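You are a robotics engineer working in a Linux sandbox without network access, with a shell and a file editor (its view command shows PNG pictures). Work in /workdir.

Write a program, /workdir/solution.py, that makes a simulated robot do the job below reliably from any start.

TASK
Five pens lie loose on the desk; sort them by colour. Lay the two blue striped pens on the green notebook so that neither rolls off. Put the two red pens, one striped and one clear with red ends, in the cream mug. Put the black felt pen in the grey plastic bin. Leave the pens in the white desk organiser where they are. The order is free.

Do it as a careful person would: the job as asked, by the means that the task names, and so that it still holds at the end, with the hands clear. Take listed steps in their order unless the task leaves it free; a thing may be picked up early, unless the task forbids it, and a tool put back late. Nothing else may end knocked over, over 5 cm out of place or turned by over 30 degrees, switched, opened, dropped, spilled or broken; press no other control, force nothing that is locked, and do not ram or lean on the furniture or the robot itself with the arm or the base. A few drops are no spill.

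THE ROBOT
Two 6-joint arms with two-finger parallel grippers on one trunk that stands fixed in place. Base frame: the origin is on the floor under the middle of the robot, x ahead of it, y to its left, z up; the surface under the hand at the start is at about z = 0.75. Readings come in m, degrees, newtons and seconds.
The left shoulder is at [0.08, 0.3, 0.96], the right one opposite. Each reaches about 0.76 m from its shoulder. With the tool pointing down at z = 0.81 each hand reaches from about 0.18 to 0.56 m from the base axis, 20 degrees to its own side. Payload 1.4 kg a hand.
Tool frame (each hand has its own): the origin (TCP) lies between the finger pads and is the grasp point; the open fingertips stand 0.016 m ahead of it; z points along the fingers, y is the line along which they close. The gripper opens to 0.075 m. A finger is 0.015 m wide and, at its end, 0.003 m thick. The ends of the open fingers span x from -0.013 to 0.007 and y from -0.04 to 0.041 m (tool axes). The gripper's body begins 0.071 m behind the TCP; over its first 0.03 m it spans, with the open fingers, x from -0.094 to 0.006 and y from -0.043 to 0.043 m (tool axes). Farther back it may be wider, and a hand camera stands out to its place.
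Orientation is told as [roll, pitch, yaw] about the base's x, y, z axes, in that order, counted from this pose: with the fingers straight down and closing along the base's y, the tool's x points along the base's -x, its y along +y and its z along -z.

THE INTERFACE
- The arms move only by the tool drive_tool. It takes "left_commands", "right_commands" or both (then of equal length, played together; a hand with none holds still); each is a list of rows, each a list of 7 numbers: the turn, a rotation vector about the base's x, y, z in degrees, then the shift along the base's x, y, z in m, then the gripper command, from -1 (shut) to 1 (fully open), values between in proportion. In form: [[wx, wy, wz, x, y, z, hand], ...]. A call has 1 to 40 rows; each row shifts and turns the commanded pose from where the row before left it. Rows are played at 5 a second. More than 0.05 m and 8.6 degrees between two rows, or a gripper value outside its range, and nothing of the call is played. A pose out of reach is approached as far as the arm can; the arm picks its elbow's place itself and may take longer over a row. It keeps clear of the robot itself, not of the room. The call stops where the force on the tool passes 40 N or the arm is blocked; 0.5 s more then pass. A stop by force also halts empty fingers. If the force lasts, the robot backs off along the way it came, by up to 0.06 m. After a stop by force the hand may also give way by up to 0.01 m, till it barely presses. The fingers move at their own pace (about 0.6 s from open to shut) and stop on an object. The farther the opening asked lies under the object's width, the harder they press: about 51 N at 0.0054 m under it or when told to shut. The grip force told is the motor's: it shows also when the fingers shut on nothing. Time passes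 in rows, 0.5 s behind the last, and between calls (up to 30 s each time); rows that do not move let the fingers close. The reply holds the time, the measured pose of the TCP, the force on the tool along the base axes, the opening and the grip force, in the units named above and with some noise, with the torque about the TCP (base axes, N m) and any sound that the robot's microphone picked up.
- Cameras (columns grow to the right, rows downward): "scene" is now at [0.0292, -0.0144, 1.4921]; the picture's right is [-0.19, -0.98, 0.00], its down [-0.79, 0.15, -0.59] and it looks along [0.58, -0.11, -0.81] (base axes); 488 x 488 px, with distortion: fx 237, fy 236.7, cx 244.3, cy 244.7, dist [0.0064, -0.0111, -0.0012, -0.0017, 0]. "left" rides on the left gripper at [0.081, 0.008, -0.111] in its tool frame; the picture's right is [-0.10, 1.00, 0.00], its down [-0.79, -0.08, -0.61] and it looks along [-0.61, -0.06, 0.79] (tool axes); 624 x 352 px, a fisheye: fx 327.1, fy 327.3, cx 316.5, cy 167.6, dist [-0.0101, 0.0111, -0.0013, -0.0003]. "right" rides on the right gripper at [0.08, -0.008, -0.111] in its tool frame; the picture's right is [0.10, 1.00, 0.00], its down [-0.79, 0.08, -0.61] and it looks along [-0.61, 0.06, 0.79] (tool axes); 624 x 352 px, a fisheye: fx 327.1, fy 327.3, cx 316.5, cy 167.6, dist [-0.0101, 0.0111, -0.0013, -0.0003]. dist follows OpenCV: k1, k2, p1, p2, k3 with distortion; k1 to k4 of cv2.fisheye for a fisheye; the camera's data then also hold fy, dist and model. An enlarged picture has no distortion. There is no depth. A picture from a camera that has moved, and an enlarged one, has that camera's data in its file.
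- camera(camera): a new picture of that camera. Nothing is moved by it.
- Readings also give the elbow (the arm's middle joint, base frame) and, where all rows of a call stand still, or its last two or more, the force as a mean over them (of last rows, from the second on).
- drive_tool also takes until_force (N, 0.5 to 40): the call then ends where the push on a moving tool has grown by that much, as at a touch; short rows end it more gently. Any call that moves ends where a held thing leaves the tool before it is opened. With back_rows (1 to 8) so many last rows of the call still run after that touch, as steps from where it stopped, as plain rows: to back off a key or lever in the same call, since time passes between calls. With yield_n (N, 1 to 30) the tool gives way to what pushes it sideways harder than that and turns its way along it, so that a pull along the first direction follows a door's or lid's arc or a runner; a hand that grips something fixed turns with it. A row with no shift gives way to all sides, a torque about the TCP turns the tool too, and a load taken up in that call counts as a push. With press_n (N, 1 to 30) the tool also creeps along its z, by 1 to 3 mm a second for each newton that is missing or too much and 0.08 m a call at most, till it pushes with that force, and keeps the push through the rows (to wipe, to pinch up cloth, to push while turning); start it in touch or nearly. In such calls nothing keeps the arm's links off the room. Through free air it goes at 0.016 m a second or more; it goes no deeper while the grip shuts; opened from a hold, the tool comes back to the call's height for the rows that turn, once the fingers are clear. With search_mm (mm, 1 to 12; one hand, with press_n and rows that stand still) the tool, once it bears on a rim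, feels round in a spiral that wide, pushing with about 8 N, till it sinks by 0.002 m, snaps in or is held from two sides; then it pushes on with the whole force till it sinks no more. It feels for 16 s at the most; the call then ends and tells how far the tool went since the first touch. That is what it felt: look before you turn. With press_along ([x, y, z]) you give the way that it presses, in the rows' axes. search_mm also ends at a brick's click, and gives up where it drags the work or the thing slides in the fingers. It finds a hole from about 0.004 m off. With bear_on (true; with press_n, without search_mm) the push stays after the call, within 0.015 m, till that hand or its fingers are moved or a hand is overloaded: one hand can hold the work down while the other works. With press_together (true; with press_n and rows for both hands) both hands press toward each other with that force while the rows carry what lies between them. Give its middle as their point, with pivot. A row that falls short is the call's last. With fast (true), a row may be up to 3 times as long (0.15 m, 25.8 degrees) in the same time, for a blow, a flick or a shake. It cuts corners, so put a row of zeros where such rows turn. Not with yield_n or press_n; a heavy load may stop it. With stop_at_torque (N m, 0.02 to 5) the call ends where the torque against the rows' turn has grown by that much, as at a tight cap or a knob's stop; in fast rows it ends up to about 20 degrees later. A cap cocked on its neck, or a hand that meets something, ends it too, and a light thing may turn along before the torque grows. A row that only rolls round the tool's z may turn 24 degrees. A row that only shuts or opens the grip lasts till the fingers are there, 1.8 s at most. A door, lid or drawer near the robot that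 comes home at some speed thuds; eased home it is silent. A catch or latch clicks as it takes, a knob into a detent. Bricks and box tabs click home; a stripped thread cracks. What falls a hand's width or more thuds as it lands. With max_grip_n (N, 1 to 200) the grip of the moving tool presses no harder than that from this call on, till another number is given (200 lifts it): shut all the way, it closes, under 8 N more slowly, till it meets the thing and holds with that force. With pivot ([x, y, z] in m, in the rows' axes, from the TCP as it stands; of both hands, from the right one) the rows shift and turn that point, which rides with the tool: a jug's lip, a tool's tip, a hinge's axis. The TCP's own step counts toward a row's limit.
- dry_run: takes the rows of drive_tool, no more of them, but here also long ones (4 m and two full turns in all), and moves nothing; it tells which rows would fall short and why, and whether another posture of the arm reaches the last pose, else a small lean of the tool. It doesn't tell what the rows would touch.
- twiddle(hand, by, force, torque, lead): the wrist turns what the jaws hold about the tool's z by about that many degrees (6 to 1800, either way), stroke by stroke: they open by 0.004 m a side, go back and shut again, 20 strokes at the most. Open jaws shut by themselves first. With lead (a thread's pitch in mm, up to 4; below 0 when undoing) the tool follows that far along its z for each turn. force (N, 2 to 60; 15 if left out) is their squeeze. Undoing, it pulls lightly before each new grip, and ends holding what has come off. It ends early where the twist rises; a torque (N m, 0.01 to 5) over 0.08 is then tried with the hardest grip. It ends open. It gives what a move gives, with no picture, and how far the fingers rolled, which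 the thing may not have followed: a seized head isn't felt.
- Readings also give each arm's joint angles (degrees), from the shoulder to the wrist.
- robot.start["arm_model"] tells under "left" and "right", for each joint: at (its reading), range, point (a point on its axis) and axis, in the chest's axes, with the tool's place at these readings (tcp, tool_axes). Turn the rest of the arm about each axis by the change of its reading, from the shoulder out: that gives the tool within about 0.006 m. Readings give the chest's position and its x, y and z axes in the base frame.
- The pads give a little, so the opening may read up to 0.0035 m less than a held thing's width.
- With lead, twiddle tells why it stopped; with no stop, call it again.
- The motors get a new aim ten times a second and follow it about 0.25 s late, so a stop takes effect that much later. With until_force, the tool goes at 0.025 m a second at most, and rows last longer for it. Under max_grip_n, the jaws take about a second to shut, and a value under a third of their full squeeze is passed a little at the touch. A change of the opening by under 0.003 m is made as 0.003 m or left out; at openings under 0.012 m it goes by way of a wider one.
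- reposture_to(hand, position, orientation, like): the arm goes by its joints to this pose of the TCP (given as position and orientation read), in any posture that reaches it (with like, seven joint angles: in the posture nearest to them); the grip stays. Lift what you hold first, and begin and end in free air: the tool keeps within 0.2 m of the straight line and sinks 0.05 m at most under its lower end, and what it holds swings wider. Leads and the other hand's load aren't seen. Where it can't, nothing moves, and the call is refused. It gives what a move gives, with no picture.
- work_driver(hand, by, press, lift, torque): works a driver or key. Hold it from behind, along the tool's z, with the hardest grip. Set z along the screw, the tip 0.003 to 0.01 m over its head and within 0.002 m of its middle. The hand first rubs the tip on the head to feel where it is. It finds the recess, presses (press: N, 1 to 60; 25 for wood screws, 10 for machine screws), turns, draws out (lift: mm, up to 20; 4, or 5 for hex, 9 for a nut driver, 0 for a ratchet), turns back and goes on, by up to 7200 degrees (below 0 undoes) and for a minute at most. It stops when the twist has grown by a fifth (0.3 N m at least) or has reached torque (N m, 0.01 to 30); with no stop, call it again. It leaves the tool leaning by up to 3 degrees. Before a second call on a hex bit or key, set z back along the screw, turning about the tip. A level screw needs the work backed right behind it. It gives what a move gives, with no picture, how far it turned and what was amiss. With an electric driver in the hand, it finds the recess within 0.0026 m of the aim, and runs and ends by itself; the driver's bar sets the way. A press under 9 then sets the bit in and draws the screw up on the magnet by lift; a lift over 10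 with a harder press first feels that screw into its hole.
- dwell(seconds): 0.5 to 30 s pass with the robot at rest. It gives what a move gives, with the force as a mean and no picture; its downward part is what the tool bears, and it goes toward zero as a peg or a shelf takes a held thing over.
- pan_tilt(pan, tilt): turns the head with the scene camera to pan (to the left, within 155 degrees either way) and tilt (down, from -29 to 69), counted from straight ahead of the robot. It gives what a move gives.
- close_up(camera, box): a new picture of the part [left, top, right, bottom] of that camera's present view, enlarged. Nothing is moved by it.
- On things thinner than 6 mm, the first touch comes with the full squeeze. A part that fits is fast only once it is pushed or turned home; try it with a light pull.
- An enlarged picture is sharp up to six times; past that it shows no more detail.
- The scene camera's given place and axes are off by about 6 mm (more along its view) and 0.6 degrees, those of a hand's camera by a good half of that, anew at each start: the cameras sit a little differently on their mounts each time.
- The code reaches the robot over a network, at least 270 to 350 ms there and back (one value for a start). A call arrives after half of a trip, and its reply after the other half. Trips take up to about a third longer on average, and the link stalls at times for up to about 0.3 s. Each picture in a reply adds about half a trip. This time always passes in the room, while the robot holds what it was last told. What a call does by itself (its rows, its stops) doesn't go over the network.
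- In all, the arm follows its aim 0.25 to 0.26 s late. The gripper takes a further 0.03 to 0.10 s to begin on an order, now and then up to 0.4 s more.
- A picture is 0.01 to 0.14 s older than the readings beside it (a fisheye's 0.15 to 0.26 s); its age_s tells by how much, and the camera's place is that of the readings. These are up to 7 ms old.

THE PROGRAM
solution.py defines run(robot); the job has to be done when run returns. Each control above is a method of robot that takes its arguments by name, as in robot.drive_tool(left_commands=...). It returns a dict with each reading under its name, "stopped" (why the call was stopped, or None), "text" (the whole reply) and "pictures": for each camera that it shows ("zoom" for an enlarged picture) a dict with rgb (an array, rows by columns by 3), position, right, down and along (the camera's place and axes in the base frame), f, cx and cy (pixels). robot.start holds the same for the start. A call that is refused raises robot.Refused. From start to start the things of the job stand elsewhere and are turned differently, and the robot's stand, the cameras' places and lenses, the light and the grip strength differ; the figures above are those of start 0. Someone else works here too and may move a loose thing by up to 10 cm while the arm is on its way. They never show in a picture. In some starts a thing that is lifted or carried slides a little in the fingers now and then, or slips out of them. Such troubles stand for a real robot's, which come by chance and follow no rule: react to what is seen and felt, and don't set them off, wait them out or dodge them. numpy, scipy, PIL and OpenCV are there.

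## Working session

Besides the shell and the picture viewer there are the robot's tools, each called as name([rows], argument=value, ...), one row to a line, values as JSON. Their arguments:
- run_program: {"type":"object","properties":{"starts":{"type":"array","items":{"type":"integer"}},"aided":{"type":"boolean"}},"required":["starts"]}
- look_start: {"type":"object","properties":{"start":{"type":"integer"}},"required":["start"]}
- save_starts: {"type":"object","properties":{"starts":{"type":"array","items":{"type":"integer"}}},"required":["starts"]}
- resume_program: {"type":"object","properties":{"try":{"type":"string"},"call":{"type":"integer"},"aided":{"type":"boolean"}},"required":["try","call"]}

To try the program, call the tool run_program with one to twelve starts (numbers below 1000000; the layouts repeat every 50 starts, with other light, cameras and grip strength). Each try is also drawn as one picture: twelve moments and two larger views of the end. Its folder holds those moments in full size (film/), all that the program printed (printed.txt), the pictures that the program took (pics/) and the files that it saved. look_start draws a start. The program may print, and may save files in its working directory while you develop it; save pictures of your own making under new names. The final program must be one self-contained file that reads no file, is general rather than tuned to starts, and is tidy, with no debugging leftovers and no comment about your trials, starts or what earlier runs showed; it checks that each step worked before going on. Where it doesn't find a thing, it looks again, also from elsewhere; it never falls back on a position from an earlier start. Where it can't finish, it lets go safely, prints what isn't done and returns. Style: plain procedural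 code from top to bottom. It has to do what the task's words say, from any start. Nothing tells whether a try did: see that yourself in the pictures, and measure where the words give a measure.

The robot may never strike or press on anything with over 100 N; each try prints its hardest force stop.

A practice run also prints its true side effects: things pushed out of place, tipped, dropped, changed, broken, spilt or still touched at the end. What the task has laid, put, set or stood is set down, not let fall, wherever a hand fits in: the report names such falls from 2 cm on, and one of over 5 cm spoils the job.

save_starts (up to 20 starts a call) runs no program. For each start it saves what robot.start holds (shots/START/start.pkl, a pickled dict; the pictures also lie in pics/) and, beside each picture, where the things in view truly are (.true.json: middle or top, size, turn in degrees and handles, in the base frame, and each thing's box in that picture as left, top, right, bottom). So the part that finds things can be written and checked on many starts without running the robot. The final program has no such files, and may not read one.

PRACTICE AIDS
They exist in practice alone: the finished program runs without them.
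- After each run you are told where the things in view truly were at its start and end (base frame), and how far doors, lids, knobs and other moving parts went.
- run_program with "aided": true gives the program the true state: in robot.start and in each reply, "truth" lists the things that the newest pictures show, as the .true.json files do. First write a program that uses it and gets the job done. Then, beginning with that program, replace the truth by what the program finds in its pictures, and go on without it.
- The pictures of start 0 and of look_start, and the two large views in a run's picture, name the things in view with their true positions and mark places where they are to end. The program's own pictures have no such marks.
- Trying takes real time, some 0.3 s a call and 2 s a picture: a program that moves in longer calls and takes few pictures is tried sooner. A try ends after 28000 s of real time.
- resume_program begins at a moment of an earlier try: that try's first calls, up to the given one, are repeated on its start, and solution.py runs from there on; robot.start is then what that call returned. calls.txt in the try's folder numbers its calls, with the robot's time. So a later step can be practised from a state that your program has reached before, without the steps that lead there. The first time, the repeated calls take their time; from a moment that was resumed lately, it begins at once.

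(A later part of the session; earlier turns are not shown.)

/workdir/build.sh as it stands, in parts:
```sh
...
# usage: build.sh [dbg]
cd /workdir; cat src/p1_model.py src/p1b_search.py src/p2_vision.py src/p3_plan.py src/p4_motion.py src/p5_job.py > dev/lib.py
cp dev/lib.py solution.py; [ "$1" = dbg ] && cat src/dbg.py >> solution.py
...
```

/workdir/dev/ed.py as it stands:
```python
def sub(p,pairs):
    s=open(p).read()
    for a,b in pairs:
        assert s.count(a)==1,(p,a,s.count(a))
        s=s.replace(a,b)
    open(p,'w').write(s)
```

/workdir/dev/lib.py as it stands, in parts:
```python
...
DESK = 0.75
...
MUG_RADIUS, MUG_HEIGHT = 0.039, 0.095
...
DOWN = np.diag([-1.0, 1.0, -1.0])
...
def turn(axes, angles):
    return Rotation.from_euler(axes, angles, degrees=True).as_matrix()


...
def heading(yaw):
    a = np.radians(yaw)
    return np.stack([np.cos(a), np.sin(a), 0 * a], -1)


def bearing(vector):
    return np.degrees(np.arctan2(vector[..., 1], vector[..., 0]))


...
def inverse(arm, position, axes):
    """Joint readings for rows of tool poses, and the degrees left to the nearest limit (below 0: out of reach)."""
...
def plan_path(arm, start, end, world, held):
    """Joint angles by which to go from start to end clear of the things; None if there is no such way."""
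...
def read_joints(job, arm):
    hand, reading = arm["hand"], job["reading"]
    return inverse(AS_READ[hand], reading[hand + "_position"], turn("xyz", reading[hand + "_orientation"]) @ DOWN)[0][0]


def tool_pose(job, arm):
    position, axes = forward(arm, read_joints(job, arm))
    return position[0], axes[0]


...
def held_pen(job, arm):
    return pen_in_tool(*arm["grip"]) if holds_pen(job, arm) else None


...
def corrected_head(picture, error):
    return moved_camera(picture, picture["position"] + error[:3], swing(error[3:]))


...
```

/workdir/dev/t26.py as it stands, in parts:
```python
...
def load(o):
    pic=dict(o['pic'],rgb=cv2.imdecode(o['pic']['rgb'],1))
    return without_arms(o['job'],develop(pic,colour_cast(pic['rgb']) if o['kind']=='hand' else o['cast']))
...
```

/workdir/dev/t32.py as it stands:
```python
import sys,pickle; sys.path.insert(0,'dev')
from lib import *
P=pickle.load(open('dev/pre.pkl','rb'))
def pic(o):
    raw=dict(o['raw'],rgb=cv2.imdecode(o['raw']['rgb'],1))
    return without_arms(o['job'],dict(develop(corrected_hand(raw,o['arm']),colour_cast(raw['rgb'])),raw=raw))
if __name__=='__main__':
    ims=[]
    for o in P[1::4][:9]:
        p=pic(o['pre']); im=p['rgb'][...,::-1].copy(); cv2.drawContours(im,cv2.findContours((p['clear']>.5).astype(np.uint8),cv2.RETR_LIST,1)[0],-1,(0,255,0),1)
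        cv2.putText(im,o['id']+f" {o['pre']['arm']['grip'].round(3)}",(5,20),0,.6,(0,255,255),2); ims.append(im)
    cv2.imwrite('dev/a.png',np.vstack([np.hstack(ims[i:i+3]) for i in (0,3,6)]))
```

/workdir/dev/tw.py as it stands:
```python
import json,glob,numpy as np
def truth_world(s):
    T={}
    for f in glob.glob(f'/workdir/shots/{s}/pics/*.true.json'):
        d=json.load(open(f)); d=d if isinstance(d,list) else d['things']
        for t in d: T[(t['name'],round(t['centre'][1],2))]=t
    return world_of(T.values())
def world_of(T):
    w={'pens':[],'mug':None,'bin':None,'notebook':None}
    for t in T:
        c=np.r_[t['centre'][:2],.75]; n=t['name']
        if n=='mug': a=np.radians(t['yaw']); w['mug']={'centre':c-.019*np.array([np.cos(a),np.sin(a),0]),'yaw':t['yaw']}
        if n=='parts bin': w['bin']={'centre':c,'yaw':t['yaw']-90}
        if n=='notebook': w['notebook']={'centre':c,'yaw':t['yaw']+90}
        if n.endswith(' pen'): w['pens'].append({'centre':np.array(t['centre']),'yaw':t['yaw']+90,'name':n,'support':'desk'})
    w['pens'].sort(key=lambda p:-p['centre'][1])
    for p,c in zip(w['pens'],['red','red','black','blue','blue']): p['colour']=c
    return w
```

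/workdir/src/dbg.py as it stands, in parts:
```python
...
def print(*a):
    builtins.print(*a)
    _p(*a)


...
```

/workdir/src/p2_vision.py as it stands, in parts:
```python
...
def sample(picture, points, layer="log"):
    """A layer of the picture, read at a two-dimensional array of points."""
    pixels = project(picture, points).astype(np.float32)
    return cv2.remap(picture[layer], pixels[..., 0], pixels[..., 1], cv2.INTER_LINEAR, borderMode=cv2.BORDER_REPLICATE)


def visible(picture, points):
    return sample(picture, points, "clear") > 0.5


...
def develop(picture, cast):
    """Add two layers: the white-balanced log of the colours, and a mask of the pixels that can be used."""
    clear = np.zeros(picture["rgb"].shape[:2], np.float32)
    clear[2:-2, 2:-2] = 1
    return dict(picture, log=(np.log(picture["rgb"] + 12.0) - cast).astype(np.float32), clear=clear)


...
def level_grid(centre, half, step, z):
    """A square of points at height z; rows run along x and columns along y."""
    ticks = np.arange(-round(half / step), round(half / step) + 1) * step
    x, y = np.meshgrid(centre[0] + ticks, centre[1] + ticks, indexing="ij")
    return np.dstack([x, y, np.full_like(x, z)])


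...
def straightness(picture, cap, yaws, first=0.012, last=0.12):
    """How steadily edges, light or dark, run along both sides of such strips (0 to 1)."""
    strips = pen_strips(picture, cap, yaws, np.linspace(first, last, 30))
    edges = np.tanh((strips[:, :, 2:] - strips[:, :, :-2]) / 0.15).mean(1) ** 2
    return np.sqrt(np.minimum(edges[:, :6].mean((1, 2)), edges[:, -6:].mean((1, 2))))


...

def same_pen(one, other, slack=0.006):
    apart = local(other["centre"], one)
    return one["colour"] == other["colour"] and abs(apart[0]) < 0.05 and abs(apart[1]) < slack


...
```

View /workdir/dev/a.png

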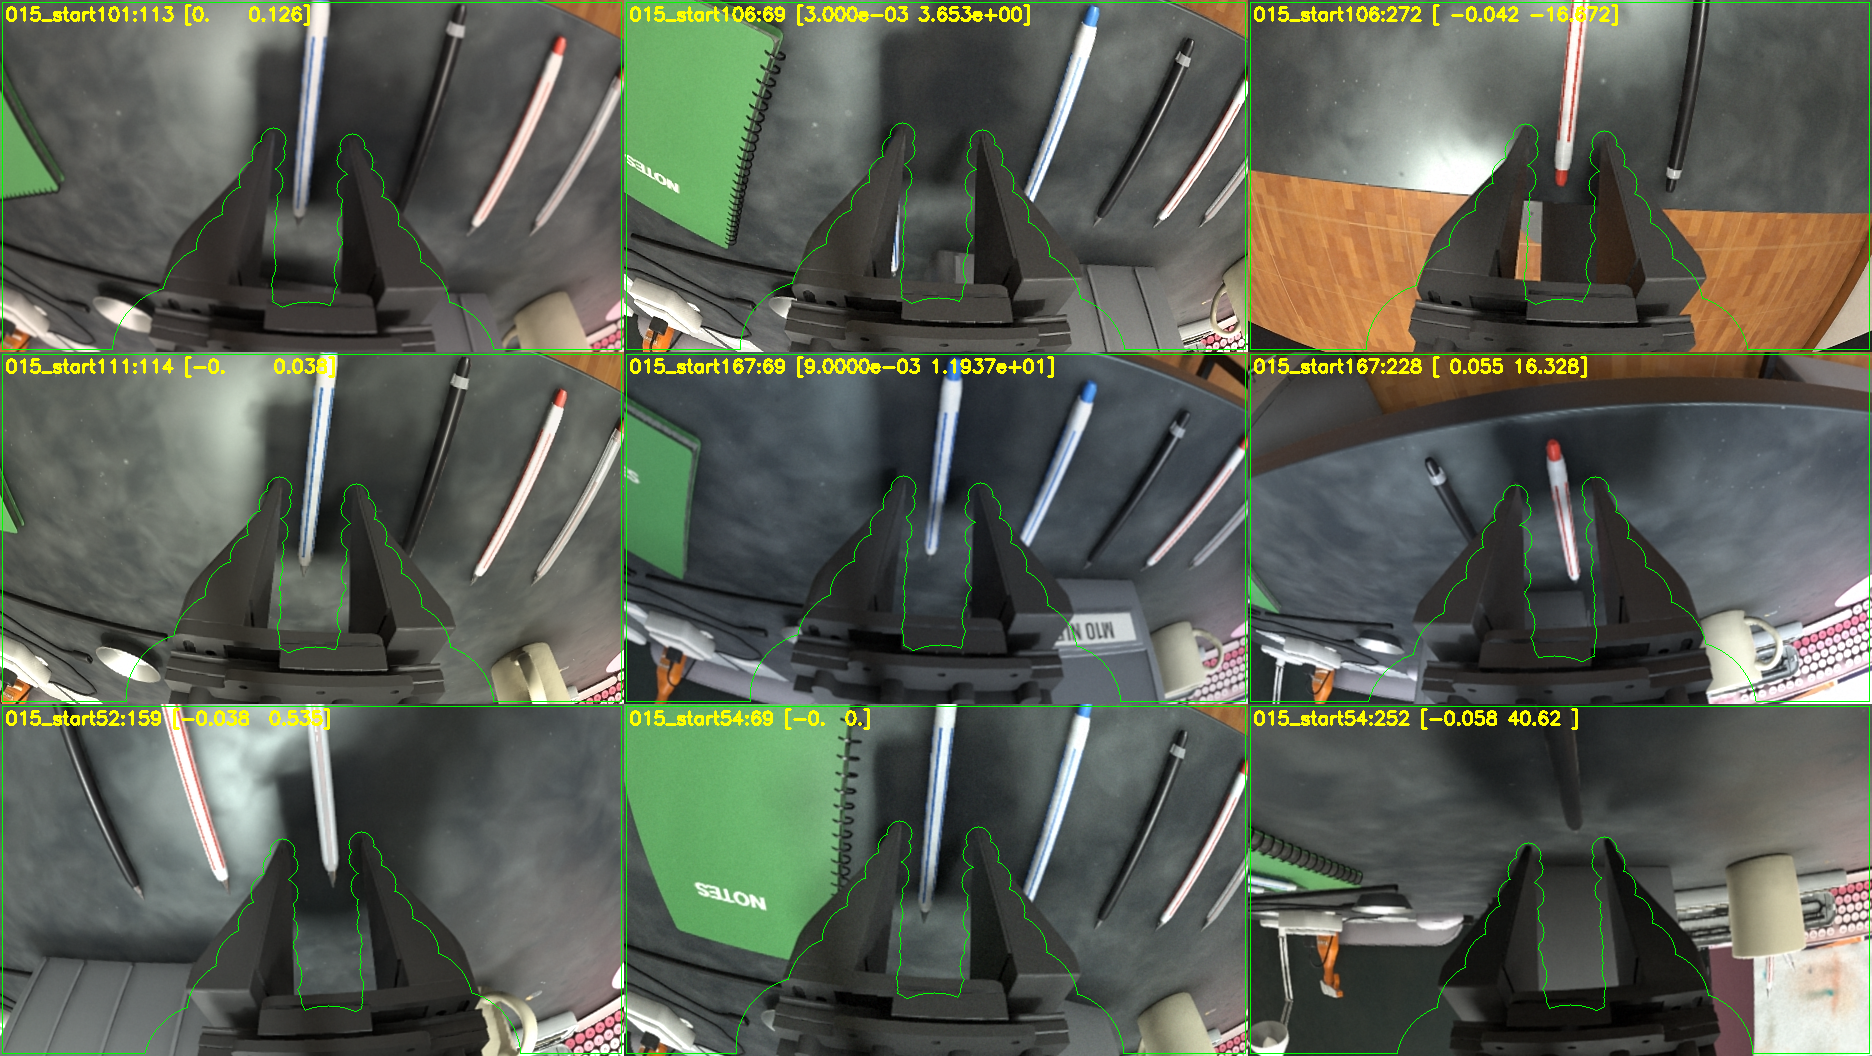

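```bash
cd /workdir; cat > dev/t33.py <<'E'
import sys; sys.path.insert(0,'dev')
from t32 import *
def lengthwise_edges(picture, pen):
    grid = pen["centre"] + level_grid([0, 0], 0.11, 0.00075, 0)[:, 107:-107] @ turn("z", pen["yaw"]).T
    top = cv2.blur(sample(picture, grid), (1, 9))
    sharp = cv2.GaussianBlur(top, (0, 1), 0.7) - cv2.GaussianBlur(top, (0, 1), 2)
    strength = ndimage.maximum_filter1d(np.abs(sharp).max(2), 5, axis=1)
    return ndimage.minimum_filter1d(strength, 13, axis=0), ndimage.maximum_filter(strength, (9, 9)), ndimage.minimum_filter(visible(picture, grid), (9, 5))
def change(a,b,pen,shift=0):
    A,Ad,va=lengthwise_edges(a,dict(pen,centre=pen['centre']+shift*heading(pen['yaw']))); B,Bd,vb=lengthwise_edges(b,pen)
    e=0.004
    C=np.maximum((A+e)/(Bd+e),(B+e)/(Ad+e))*va*vb
    return C.max(),(A,B,C)
if __name__=='__main__':
  ims=[]
  for o in P:
    a,b=pic(o['look']),pic(o['pre']); pen=o['seen']
    mv=max(min(np.linalg.norm(np.subtract(t['centre'],u['centre'])) for u in o['pre']['pens']) for t in o['look']['pens'] if np.linalg.norm(t['centre']-pen['centre'])<.08)
    c,(A,B,C)=change(a,b,pen)
    print(o['id'],pen['colour'],o['pre']['arm']['grip'].round(3),'moved',round(mv,3),'c %.2f'%c,'shifted',[round(float(change(a,b,pen,s)[0]),1) for s in (-.04,-.025,.025,.04)])
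    grid = pen["centre"] + level_grid([0, 0], 0.11, 0.00075, 0)[:, 107:-107] @ turn("z", pen["yaw"]).T
    im=np.hstack([sample(a,grid,'rgb')[...,::-1],sample(b,grid,'rgb')[...,::-1],np.dstack([np.clip(x,0,255).astype(np.uint8) for x in (A*2000,B*2000,(C>1.3)*255)])]); cv2.putText(im,o['id'][9:]+' %.1f'%c,(2,12),0,.45,(0,255,255),1); ims.append((c,im))
  ims=[im for c,im in sorted(ims,key=lambda x:-x[0])]
  cv2.imwrite('dev/a.png',np.vstack([np.hstack(ims[i:i+6]) for i in (0,6)]))
E
python3 dev/t33.py
```

```text
015_start101:69 blue [-0.    -0.001] moved 0.0 c 11.95 shifted [15.0, 15.8, 12.8, 23.5]
015_start101:113 blue [0.    0.126] moved 0.0 c 9.39 shifted [21.5, 18.3, 11.9, 25.8]
015_start101:157 red [-0.038  1.956] moved 0.0 c 8.47 shifted [5.1, 6.1, 15.4, 17.0]
015_start101:201 red [-0.038  2.685] moved 0.0 c 7.70 shifted [6.9, 5.6, 19.9, 22.7]
015_start101:295 black [3.0000e-03 1.0745e+01] moved 0.0 c 3.60 shifted [17.9, 9.2, 11.3, 15.4]
015_start106:69 blue [3.000e-03 3.653e+00] moved 0.06 c 22.49 shifted [20.0, 23.9, 22.4, 18.2]
015_start106:100 blue [2.8000e-02 3.5513e+01] moved 0.0 c 2.18 shifted [12.5, 11.1, 8.0, 8.0]
015_start106:141 blue [2.000e-03 2.888e+00] moved 0.0 c 5.80 shifted [22.1, 13.5, 8.6, 15.2]
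015_start106:183 red [ -0.042 -16.672] moved 0.0 c 7.61 shifted [10.0, 11.3, 14.0, 16.7]
015_start106:272 red [ -0.042 -16.672] moved 0.0 c 10.20 shifted [11.3, 13.2, 8.6, 10.6]
015_start106:348 black [1.0000e-02 2.1858e+01] moved 0.0 c 2.27 shifted [6.1, 7.2, 3.9, 4.6]
015_start106:436 red [ -0.042 -16.672] moved 0.0 c 11.21 shifted [12.7, 12.8, 7.7, 8.1]
015_start111:69 blue [0. 0.] moved 0.0 c 6.38 shifted [16.4, 20.5, 10.9, 33.6]
015_start111:114 blue [-0.     0.038] moved 0.0 c 7.12 shifted [17.8, 16.4, 13.3, 37.4]
015_start111:158 red [-0.038  0.507] moved 0.0 c 7.44 shifted [6.3, 6.6, 23.5, 26.0]
015_start111:206 red [-0.038  0.478] moved 0.0 c 6.77 shifted [9.5, 6.6, 23.8, 27.9]
015_start111:251 black [3.0000e-03 3.2786e+01] moved 0.0 c 3.43 shifted [20.1, 14.7, 9.5, 8.1]
015_start167:69 blue [9.0000e-03 1.1937e+01] moved 0.0 c 5.90 shifted [17.2, 16.0, 13.2, 17.3]
015_start167:113 blue [9.0000e-03 1.1945e+01] moved 0.0 c 3.95 shifted [19.7, 16.4, 6.2, 13.1]
015_start167:155 red [ 0.052 16.672] moved 0.06 c 29.17 shifted [27.9, 26.6, 25.7, 21.7]
015_start167:187 red [ 0.046 31.765] moved 0.0 c 4.01 shifted [16.2, 18.8, 20.0, 21.3]
015_start167:228 red [ 0.055 16.328] moved 0.0 c 3.46 shifted [17.7, 19.4, 19.9, 33.3]
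015_start167:273 black [9.00e-03 1.76e+01] moved 0.0 c 3.10 shifted [11.7, 9.0, 5.7, 13.8]
015_start52:69 blue [ 0. -0.] moved 0.0 c 10.30 shifted [23.7, 9.5, 15.2, 30.7]
015_start52:114 blue [0.    0.019] moved 0.0 c 6.75 shifted [17.3, 9.5, 18.9, 29.1]
015_start52:159 red [-0.038  0.535] moved 0.0 c 6.85 shifted [11.7, 6.0, 18.9, 22.1]
015_start52:200 red [-0.038  6.347] moved 0.0 c 6.55 shifted [11.6, 8.1, 26.9, 23.9]
015_start52:230 red [-0.038  4.793] moved 0.0 c 5.98 shifted [9.8, 7.3, 27.7, 28.8]
015_start52:272 black [ 1.000e-03 -4.474e+00] moved 0.0 c 7.58 shifted [19.9, 9.5, 13.0, 19.0]
015_start54:69 blue [-0.  0.] moved 0.0 c 5.30 shifted [16.1, 9.6, 11.3, 16.2]
015_start54:116 blue [-0.    -0.017] moved 0.0 c 10.62 shifted [14.7, 8.6, 15.2, 22.3]
015_start54:161 red [-0.038  0.537] moved 0.0 c 6.19 shifted [6.0, 5.5, 20.5, 19.8]
015_start54:207 red [-0.038  0.716] moved 0.0 c 5.81 shifted [7.3, 5.8, 19.9, 20.6]
015_start54:252 black [-0.058 40.62 ] moved 0.0 c 9.89 shifted [13.3, 9.3, 8.0, 7.6]
015_start55:69 blue [0.    1.329] moved 0.0 c 5.61 shifted [15.1, 13.1, 11.5, 16.4]
015_start55:115 blue [0.    0.161] moved 0.0 c 3.30 shifted [16.7, 12.6, 9.5, 15.6]
015_start55:212 black [8.0000e-03 2.7203e+01] moved 0.0 c 7.31 shifted [13.9, 10.4, 6.4, 6.4]
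015_start57:72 blue [0.    1.912] moved 0.032 c 18.66 shifted [34.2, 20.3, 40.8, 40.2]
015_start57:104 blue [ 0.054 15.574] moved 0.0 c 2.45 shifted [11.0, 16.7, 15.7, 16.9]
015_start57:148 blue [5.000e-03 6.918e+00] moved 0.0 c 4.82 shifted [21.3, 19.5, 8.9, 10.2]
015_start57:191 red [-0.038  0.557] moved 0.0 c 8.30 shifted [7.2, 9.1, 31.7, 34.5]
015_start57:239 red [-0.038  0.392] moved 0.0 c 5.99 shifted [11.2, 6.7, 29.4, 36.5]
```

View /workdir/dev/a.png

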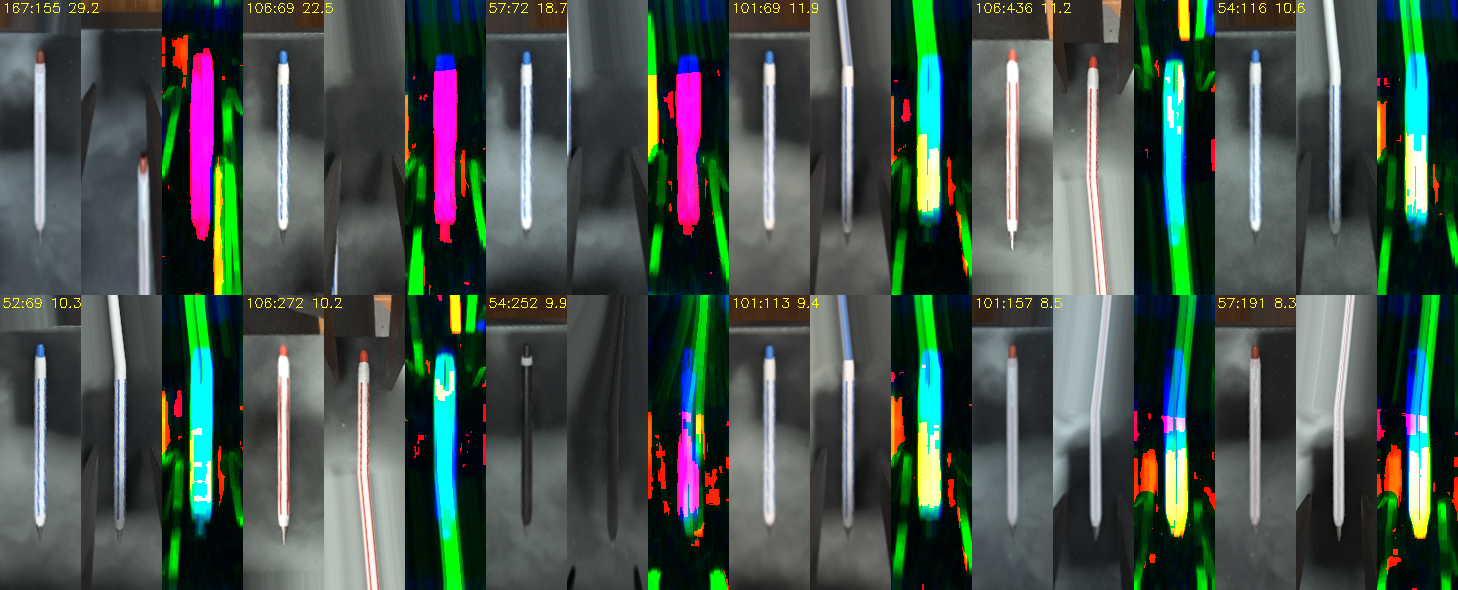

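```bash
cd /workdir; cat > dev/t34.py <<'E'
import sys; sys.path.insert(0,'dev')
from t32 import *
def profile(picture, pen):
    along=np.arange(-0.12,0.121,0.005)
    axis, side = heading(pen["yaw"]), heading(pen["yaw"] + 90)
    grid = pen["centre"] + along[:,None,None]*axis + np.arange(-0.008,0.0081,0.001)[:,None]*side
    S=np.array([[straightness(picture, p, pen["yaw"], -0.004, 0.004)[0] for p in row] for row in grid])
    vis=visible(picture,grid+0.005*side)&visible(picture,grid-0.005*side)
    c=(S*vis).sum(0).argmax()
    return along,S[:,max(c-1,0):c+2].max(1),vis[:,c]
def shift_of(picture,pen):
    along,S,vis=profile(picture,pen)
    level=0.5*np.percentile(S[vis],85)
    ev=np.clip(S/level-1,-1,1)*vis
    shifts=np.arange(-0.1,0.101,0.005)
    fit=(np.abs(along-shifts[:,None]+0.004)<0.069)@ev-np.abs(shifts)*20
    return shifts[fit.argmax()],along,S,vis
if __name__=='__main__':
  for o in P:
    b=pic(o['pre']); pen=o['seen']
    s,along,S,vis=shift_of(b,pen)
    print(f"{o['id'][9:]:8}",pen['colour'][:3],''.join(str(min(9,int(x*10))) if v else '.' for x,v in zip(S,vis)),round(s*1000),[round(1000*shift_of(b,dict(pen,centre=pen['centre']-d*heading(pen['yaw'])))[0]) for d in (-.03,.03)])
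E
python3 dev/t34.py
```

```text
101:69   blu ............7888888888988888888888865031000000000 0 [-30, 30]
101:113  blu ............7787888888888888888888875131000000112 0 [-30, 30]
101:157  red ....................56677888888888887751100101111 10 [-20, 40]
101:201  red ....................88889999998888888642211010111 10 [-20, 40]
101:295  bla ............6476666665665576677788877531001111000 5 [-20, 35]
106:69   blu ............0000111001100234322200000111111121235 75 [45, 5]
106:100  blu .....11113677787788888888888888888889975122221221 10 [-20, 40]
106:141  blu ............6777888888888888889888766221212112212 0 [-30, 30]
106:183  red 11100012313667777777777776665.................... 5 [-25, 35]
106:272  red 11111011123567778888877777777.................... 5 [-25, 35]
106:348  bla ..........245545677666656777666677767511222122222 5 [-25, 35]
106:436  red 11111211123567878888777777777.................... 5 [-25, 35]
111:69   blu ............6778888888888888999988864220000000000 0 [-30, 25]
111:114  blu ............6778888888888889889989875221000000000 0 [-30, 30]
111:158  red .....................6677788888888886642010110010 5 [-20, 35]
111:206  red .....................8888999999999977652111010010 5 [-20, 35]
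111:251  bla ..........465647645677777666666665666630000000000 5 [-25, 35]
167:69   blu ..........276788888888888888777888877310011111101 0 [-25, 30]
167:113  blu ...........76777888888888888888888877651121111111 5 [-25, 35]
167:155  red .111102211121112210000000000000000000000010000000 -95 [-100, -65]
167:187  red ...0001013668777777777788888888888888764100000000 5 [-20, 35]
167:228  red ..22000002567887898889888888888878887863211100100 5 [-20, 35]
167:273  bla ...........46467676676766766677777776342121110110 0 [-30, 30]
52:69    blu .............778888888888888888888875131000000011 0 [-30, 30]
52:114   blu .............778888888888888888888886322000000001 0 [-30, 30]
52:159   red ....................66677788888888887652000000000 10 [-20, 40]
52:200   red ....................88888889888998987642111011222 5 [-20, 35]
52:230   red ....................77788999999999987652100001100 10 [-20, 40]
52:272   bla ............4877776667777777777777664221101100000 0 [-30, 30]
54:69    blu .............788888888888899998898874142000100110 0 [-30, 25]
54:116   blu .............788888888888888888888875231001000000 0 [-30, 30]
54:161   red ...................666677788888888887642001010011 10 [-20, 40]
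54:207   red .....................8888888888888887763111101111 10 [-20, 40]
54:252   bla ....................66665654445666666652111000101 10 [-20, 40]
55:69    blu ............7778888888888888888888875111011111111 0 [-30, 30]
55:115   blu ............6777888888888888888888876321111233221 0 [-30, 30]
55:212   bla ...........65557655666665555545553455313111011111 5 [-25, 35]
57:72    blu .............000100000001343312322100000000122223 70 [40, 15]
57:104   blu ..12210102467888877888888888888888877211001111122 0 [-30, 30]
57:148   blu ............6777888888888898988888876311122123221 0 [-30, 30]
57:191   red ....................66788888888888886642101011010 10 [-20, 40]
57:239   red ....................77888998888888876642110011110 5 [-20, 35]
```

```bash
cd /workdir; cat > dev/t35.py <<'E'
import sys,pickle,glob; sys.path.insert(0,'dev')
from lib import *
from tw import *
np.set_printoptions(suppress=True,precision=3,linewidth=220)
log=pickle.load(open('runs/015_start57/log.pkl','rb'))
w=world_of(log[222][2]['truth']+log[221][2]['truth']+log[223][2]['truth']+log[224][2]['truth']); print({k:v for k,v in w.items() if k!='pens'})
for i in 257,258,259:
    n,kw,r,st=log[i]; arm=st['arms'][0]; job=dict(reading=r)
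    q=read_joints(job,arm); e,sp=inverse(arm,np.array([.42,.52,.96]),turn('z',50)@DOWN); print(q,e,sp,plan_path(arm,q,e[0],w,held_pen(job,arm)))
# settle statistics
for d in sorted(glob.glob('runs/015*')+glob.glob('runs/011*')):
    log=pickle.load(open(d+'/log.pkl','rb')); seq=[];cur=[]
    for n,kw,r,st in log:
        rows=np.array(kw.get('left_commands') or kw.get('right_commands') or [[0]*7])
        if len(rows)==2 and not rows[1,:6].any(): cur.append(round(np.linalg.norm(rows[0,3:6])/.8*1000))
        elif cur: seq.append(cur);cur=[]
    print(d[5:],len(seq),sorted(seq,key=lambda c:-sum(c))[:6])
E
python3 dev/t35.py
```

```text
{'mug': {'centre': array([0.685, 0.266, 0.75 ]), 'yaw': -90.0}, 'bin': {'centre': array([ 0.649, -0.033,  0.75 ]), 'yaw': 15.0}, 'notebook': {'centre': array([ 0.406, -0.249,  0.75 ]), 'yaw': 97.0}}
[  2.08   39.328  83.439 -16.407 -24.935  -7.267] [[32.096 54.916 29.198 98.983 -0.097 15.625]] [-10.983] [array([ 16.767,  43.646,  53.59 ,  41.165, -12.668,   3.724]), array([32.096, 54.916, 29.198, 98.983, -0.097, 15.625])]
[  2.623  28.039  88.759 -11.864 -25.261  -7.285] [[32.096 54.916 29.198 98.983 -0.097 15.625]] [-10.983] [array([32.096, 54.916, 29.198, 98.983, -0.097, 15.625])]
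[  3.394  18.646  90.346  -5.116 -25.994  -7.33 ] [[32.096 54.916 29.198 98.983 -0.097 15.625]] [-10.983] [array([32.096, 54.916, 29.198, 98.983, -0.097, 15.625])]
011_start57 8 [[10, 3, 3], [4, 7, 2], [3, 5, 4], [7, 3], [7], [6]]
011_start62 16 [[4, 11, 5], [13, 3, 3], [16, 3], [11, 3, 2], [12, 2], [9, 2, 3]]
011_start63 15 [[7, 7, 3], [10, 2], [7, 2, 2], [8, 3], [5, 3, 3], [9]]
015_start101 14 [[6, 3, 3], [7, 2], [9], [4, 2, 2], [5, 2], [6]]
015_start106 16 [[12, 7, 7], [3, 6, 6], [5, 3, 4], [9], [3, 3, 3], [3, 2, 3]]
015_start111 15 [[15, 5], [3, 11, 6], [11, 8], [12, 2, 4], [14, 2], [10, 2]]
015_start167 16 [[8, 3, 6], [7, 7, 2], [5, 5, 4], [6, 3, 4], [9, 3], [9, 2]]
015_start52 12 [[9, 4, 2], [7, 4], [4, 3, 4], [4, 3, 3], [9], [7]]
015_start54 14 [[8, 8], [9, 2, 3], [8, 4], [7, 2, 3], [4, 5, 3], [7, 3]]
015_start55 9 [[9, 3], [9], [8], [7], [6], [4]]
015_start57 12 [[17, 11], [7, 3, 2], [6, 5], [3, 3, 3], [7, 2], [8]]
```

```bash
cd /workdir; cp -r src src_v3; python3 - <<'E'
import sys; sys.path.insert(0,'dev')
from ed import sub
sub('src/p2_vision.py',[('''def same_pen(one, other, slack=0.006):
''','''def barrels_at(picture, points, yaw, half):
    """How clearly a short piece of barrel with this heading shows at a two-dimensional array of points."""
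    middles = points.reshape(-1, 1, 1, 3)
    return straightness(picture, middles, np.full(len(middles), yaw), -half, half).reshape(points.shape[:2])


def is_still_there(picture, pen):
    """Whether a barrel shows along a pen's line, as far as that is in view, and ends where the pen did."""
    along, across = np.linspace(-0.12, 0.12, 49), np.linspace(-0.008, 0.008, 17)
    grid = pen["centre"] + along[:, None, None] * heading(pen["yaw"]) + across[:, None] * heading(pen["yaw"] + 90)
    barrel, seen = barrels_at(picture, grid, pen["yaw"], 0.004), visible(picture, grid)
    level = max(0.5 * np.percentile((barrel * seen).max(1), 90), 0.25)
    fit = (np.abs(along - along[:, None]) < 0.071) @ ((barrel / level - 1) * seen) - 20 * np.abs(along)[:, None]
    return fit.max() > 3 and abs(along[fit.max(1).argmax()]) < 0.018


def same_pen(one, other, slack=0.006):
''')])
E
bash build.sh; cat > dev/t34.py <<'E'
import sys; sys.path.insert(0,'dev')
from t32 import *
def f(picture,pen):
    along, across = np.linspace(-0.12, 0.12, 49), np.linspace(-0.008, 0.008, 17)
    grid = pen["centre"] + along[:, None, None] * heading(pen["yaw"]) + across[:, None] * heading(pen["yaw"] + 90)
    barrel, seen = barrels_at(picture, grid, pen["yaw"], 0.004), visible(picture, grid)
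    level = max(0.5 * np.percentile((barrel * seen).max(1), 90), 0.25)
    fit = (np.abs(along - along[:, None]) < 0.071) @ ((barrel / level - 1) * seen) - 20 * np.abs(along)[:, None]
    return round(float(fit.max())), round(1000*along[fit.max(1).argmax()])
for o in P:
    b=pic(o['pre']); pen=o['seen']; arm=o['pre']['arm']
    p,A=tool_pose(o['pre']['job'],arm); yaw=bearing(-A[:,0]); yaw=yaw+(pen['yaw']-yaw+90)%180-90
    pinch=pen['centre']-arm['grip'][0]*heading(yaw)
    spots=pinch-0.008*heading(yaw)+np.multiply.outer(np.outer([1,-1],np.linspace(.014,.026,13)),heading(yaw+90))
    v=visible(b,spots); B=barrels_at(b,spots,yaw,.01)
    print(f"{o['id'][9:]:8}",pen['colour'][:3],f(b,pen),[f(b,dict(pen,centre=pen['centre']-d*heading(pen['yaw'])))[1] for d in (-.03,.03)],'beside %.2f vis %.2f'%((B*v).max(),v.mean()),end=' | ' if P.index(o)%2==0 else '\n')
E
sed -i 's/for o in P:/for i,o in enumerate(P):/; s/P.index(o)/i/' dev/t34.py; python3 dev/t34.py
cat > dev/t36.py <<'E'
# mug differencing
import sys,pickle,glob; sys.path.insert(0,'dev')
from lib import *
from tw import *
for d in sorted(glob.glob('runs/015*')+glob.glob('runs/011*')):
    log=pickle.load(open(d+'/log.pkl','rb')); old=None; out=[]
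    for i,(n,kw,r,st) in enumerate(log):
        if i>54 and n=='close_up' and log[i-1][0]=='close_up' and log[i-2][0]=='drive_tool':
            raw=r['pictures']['zoom']; raw=dict(raw,rgb=cv2.imdecode(raw['rgb'],1)); p=develop(corrected_head(raw,st['head error']),st['cast'])
            m=world_of(r['truth'])['mug']
            grid=level_grid(m['centre'],MUG_RADIUS,0.001,DESK+MUG_HEIGHT); new=sample(p,grid)
            if old is not None:
                ch=cv2.GaussianBlur(new-old,(0,0),1); ch=np.abs(ch-np.median(ch,(0,1))).max(2)
                out.append(f"{i}:{(ch>.15).sum()}")
            old=new
    print(d[5:],*out)
E
python3 dev/t36.py
```

```text
1272 solution.py
101:69   blu (22, -10) [-40, 15] beside 0.16 vis 1.00 | 101:113  blu (22, -10) [-40, 20] beside 0.20 vis 1.00
101:157  red (16, 0) [-30, 30] beside 0.63 vis 1.00 | 101:201  red (16, 0) [-30, 30] beside 0.53 vis 1.00
101:295  bla (19, -5) [-35, 25] beside 0.12 vis 1.00 | 106:69   blu (-3, -120) [120, -100] beside 0.20 vis 1.00
106:100  blu (26, 0) [-30, 30] beside 0.22 vis 1.00 | 106:141  blu (21, -10) [-40, 20] beside 0.17 vis 1.00
106:183  red (15, 5) [-25, 35] beside 0.12 vis 1.00 | 106:272  red (16, 5) [-25, 35] beside 0.17 vis 1.00
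106:348  bla (21, -5) [-35, 25] beside 0.16 vis 1.00 | 106:436  red (16, 5) [-25, 35] beside 0.21 vis 1.00
111:69   blu (22, -15) [-45, 15] beside 0.17 vis 1.00 | 111:114  blu (22, -10) [-40, 20] beside 0.44 vis 1.00
111:158  red (15, 0) [-30, 25] beside 0.60 vis 1.00 | 111:206  red (15, 0) [-30, 25] beside 0.59 vis 1.00
111:251  bla (20, 0) [-30, 25] beside 0.23 vis 1.00 | 167:69   blu (22, -10) [-40, 20] beside 0.28 vis 1.00
167:113  blu (23, 0) [-30, 25] beside 0.18 vis 1.00 | 167:155  red (-7, -120) [-120, -120] beside 0.52 vis 1.00
167:187  red (26, 0) [-30, 30] beside 0.25 vis 1.00 | 167:228  red (25, 0) [-30, 30] beside 0.39 vis 1.00
167:273  bla (20, 0) [-30, 20] beside 0.23 vis 1.00 | 52:69    blu (21, -10) [-40, 20] beside 0.17 vis 1.00
52:114   blu (22, -10) [-40, 20] beside 0.53 vis 1.00 | 52:159   red (16, 0) [-30, 25] beside 0.61 vis 1.00
52:200   red (16, 0) [-30, 25] beside 0.44 vis 1.00 | 52:230   red (16, 0) [-30, 25] beside 0.52 vis 1.00
52:272   bla (17, -15) [-45, 15] beside 0.20 vis 1.00 | 54:69    blu (21, -10) [-40, 15] beside 0.16 vis 1.00
54:116   blu (21, -10) [-40, 20] beside 0.10 vis 1.00 | 54:161   red (16, 0) [-30, 25] beside 0.62 vis 1.00
54:207   red (16, 0) [-30, 25] beside 0.59 vis 1.00 | 54:252   bla (15, 0) [-30, 30] beside 0.24 vis 1.00
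55:69    blu (22, -10) [-40, 20] beside 0.26 vis 1.00 | 55:115   blu (22, -10) [-40, 20] beside 0.39 vis 1.00
55:212   bla (19, -5) [-35, 20] beside 0.15 vis 1.00 | 57:72    blu (-3, -120) [120, -100] beside 0.37 vis 1.00
57:104   blu (23, -5) [-35, 25] beside 0.25 vis 1.00 | 57:148   blu (22, -10) [-40, 20] beside 0.17 vis 1.00
57:191   red (16, 0) [-30, 30] beside 0.61 vis 1.00 | 57:239   red (16, 0) [-30, 25] beside 0.60 vis 1.00
011_start57 87:5 158:0 253:835 333:0 405:0 490:1447 560:0 629:0 717:0
011_start62 102:0 197:1023 279:0 322:0 365:2371 410:0
011_start63 99:0 144:0 188:376 211:0 256:1785 303:0
015_start101 99:5 144:0 186:423 230:986 319:0
015_start106 87:0 127:0 170:0 208:191 287:0 375:0 463:799
015_start111 100:0 144:0 190:648 236:870 281:0
015_start167 98:8 142:0 172:0 213:419 258:849 298:0
015_start52 100:2 146:0 187:578 217:0 257:1156 299:0
015_start54 100:569 146:0 192:1706 239:2209 279:0
015_start55 101:0 146:0 159:0 173:0 186:0 199:0 238:0 253:0 268:0 284:1 299:2 314:0 329:0 344:0 359:0 374:0 389:0
015_start57 91:3 133:0 177:0 223:726
```

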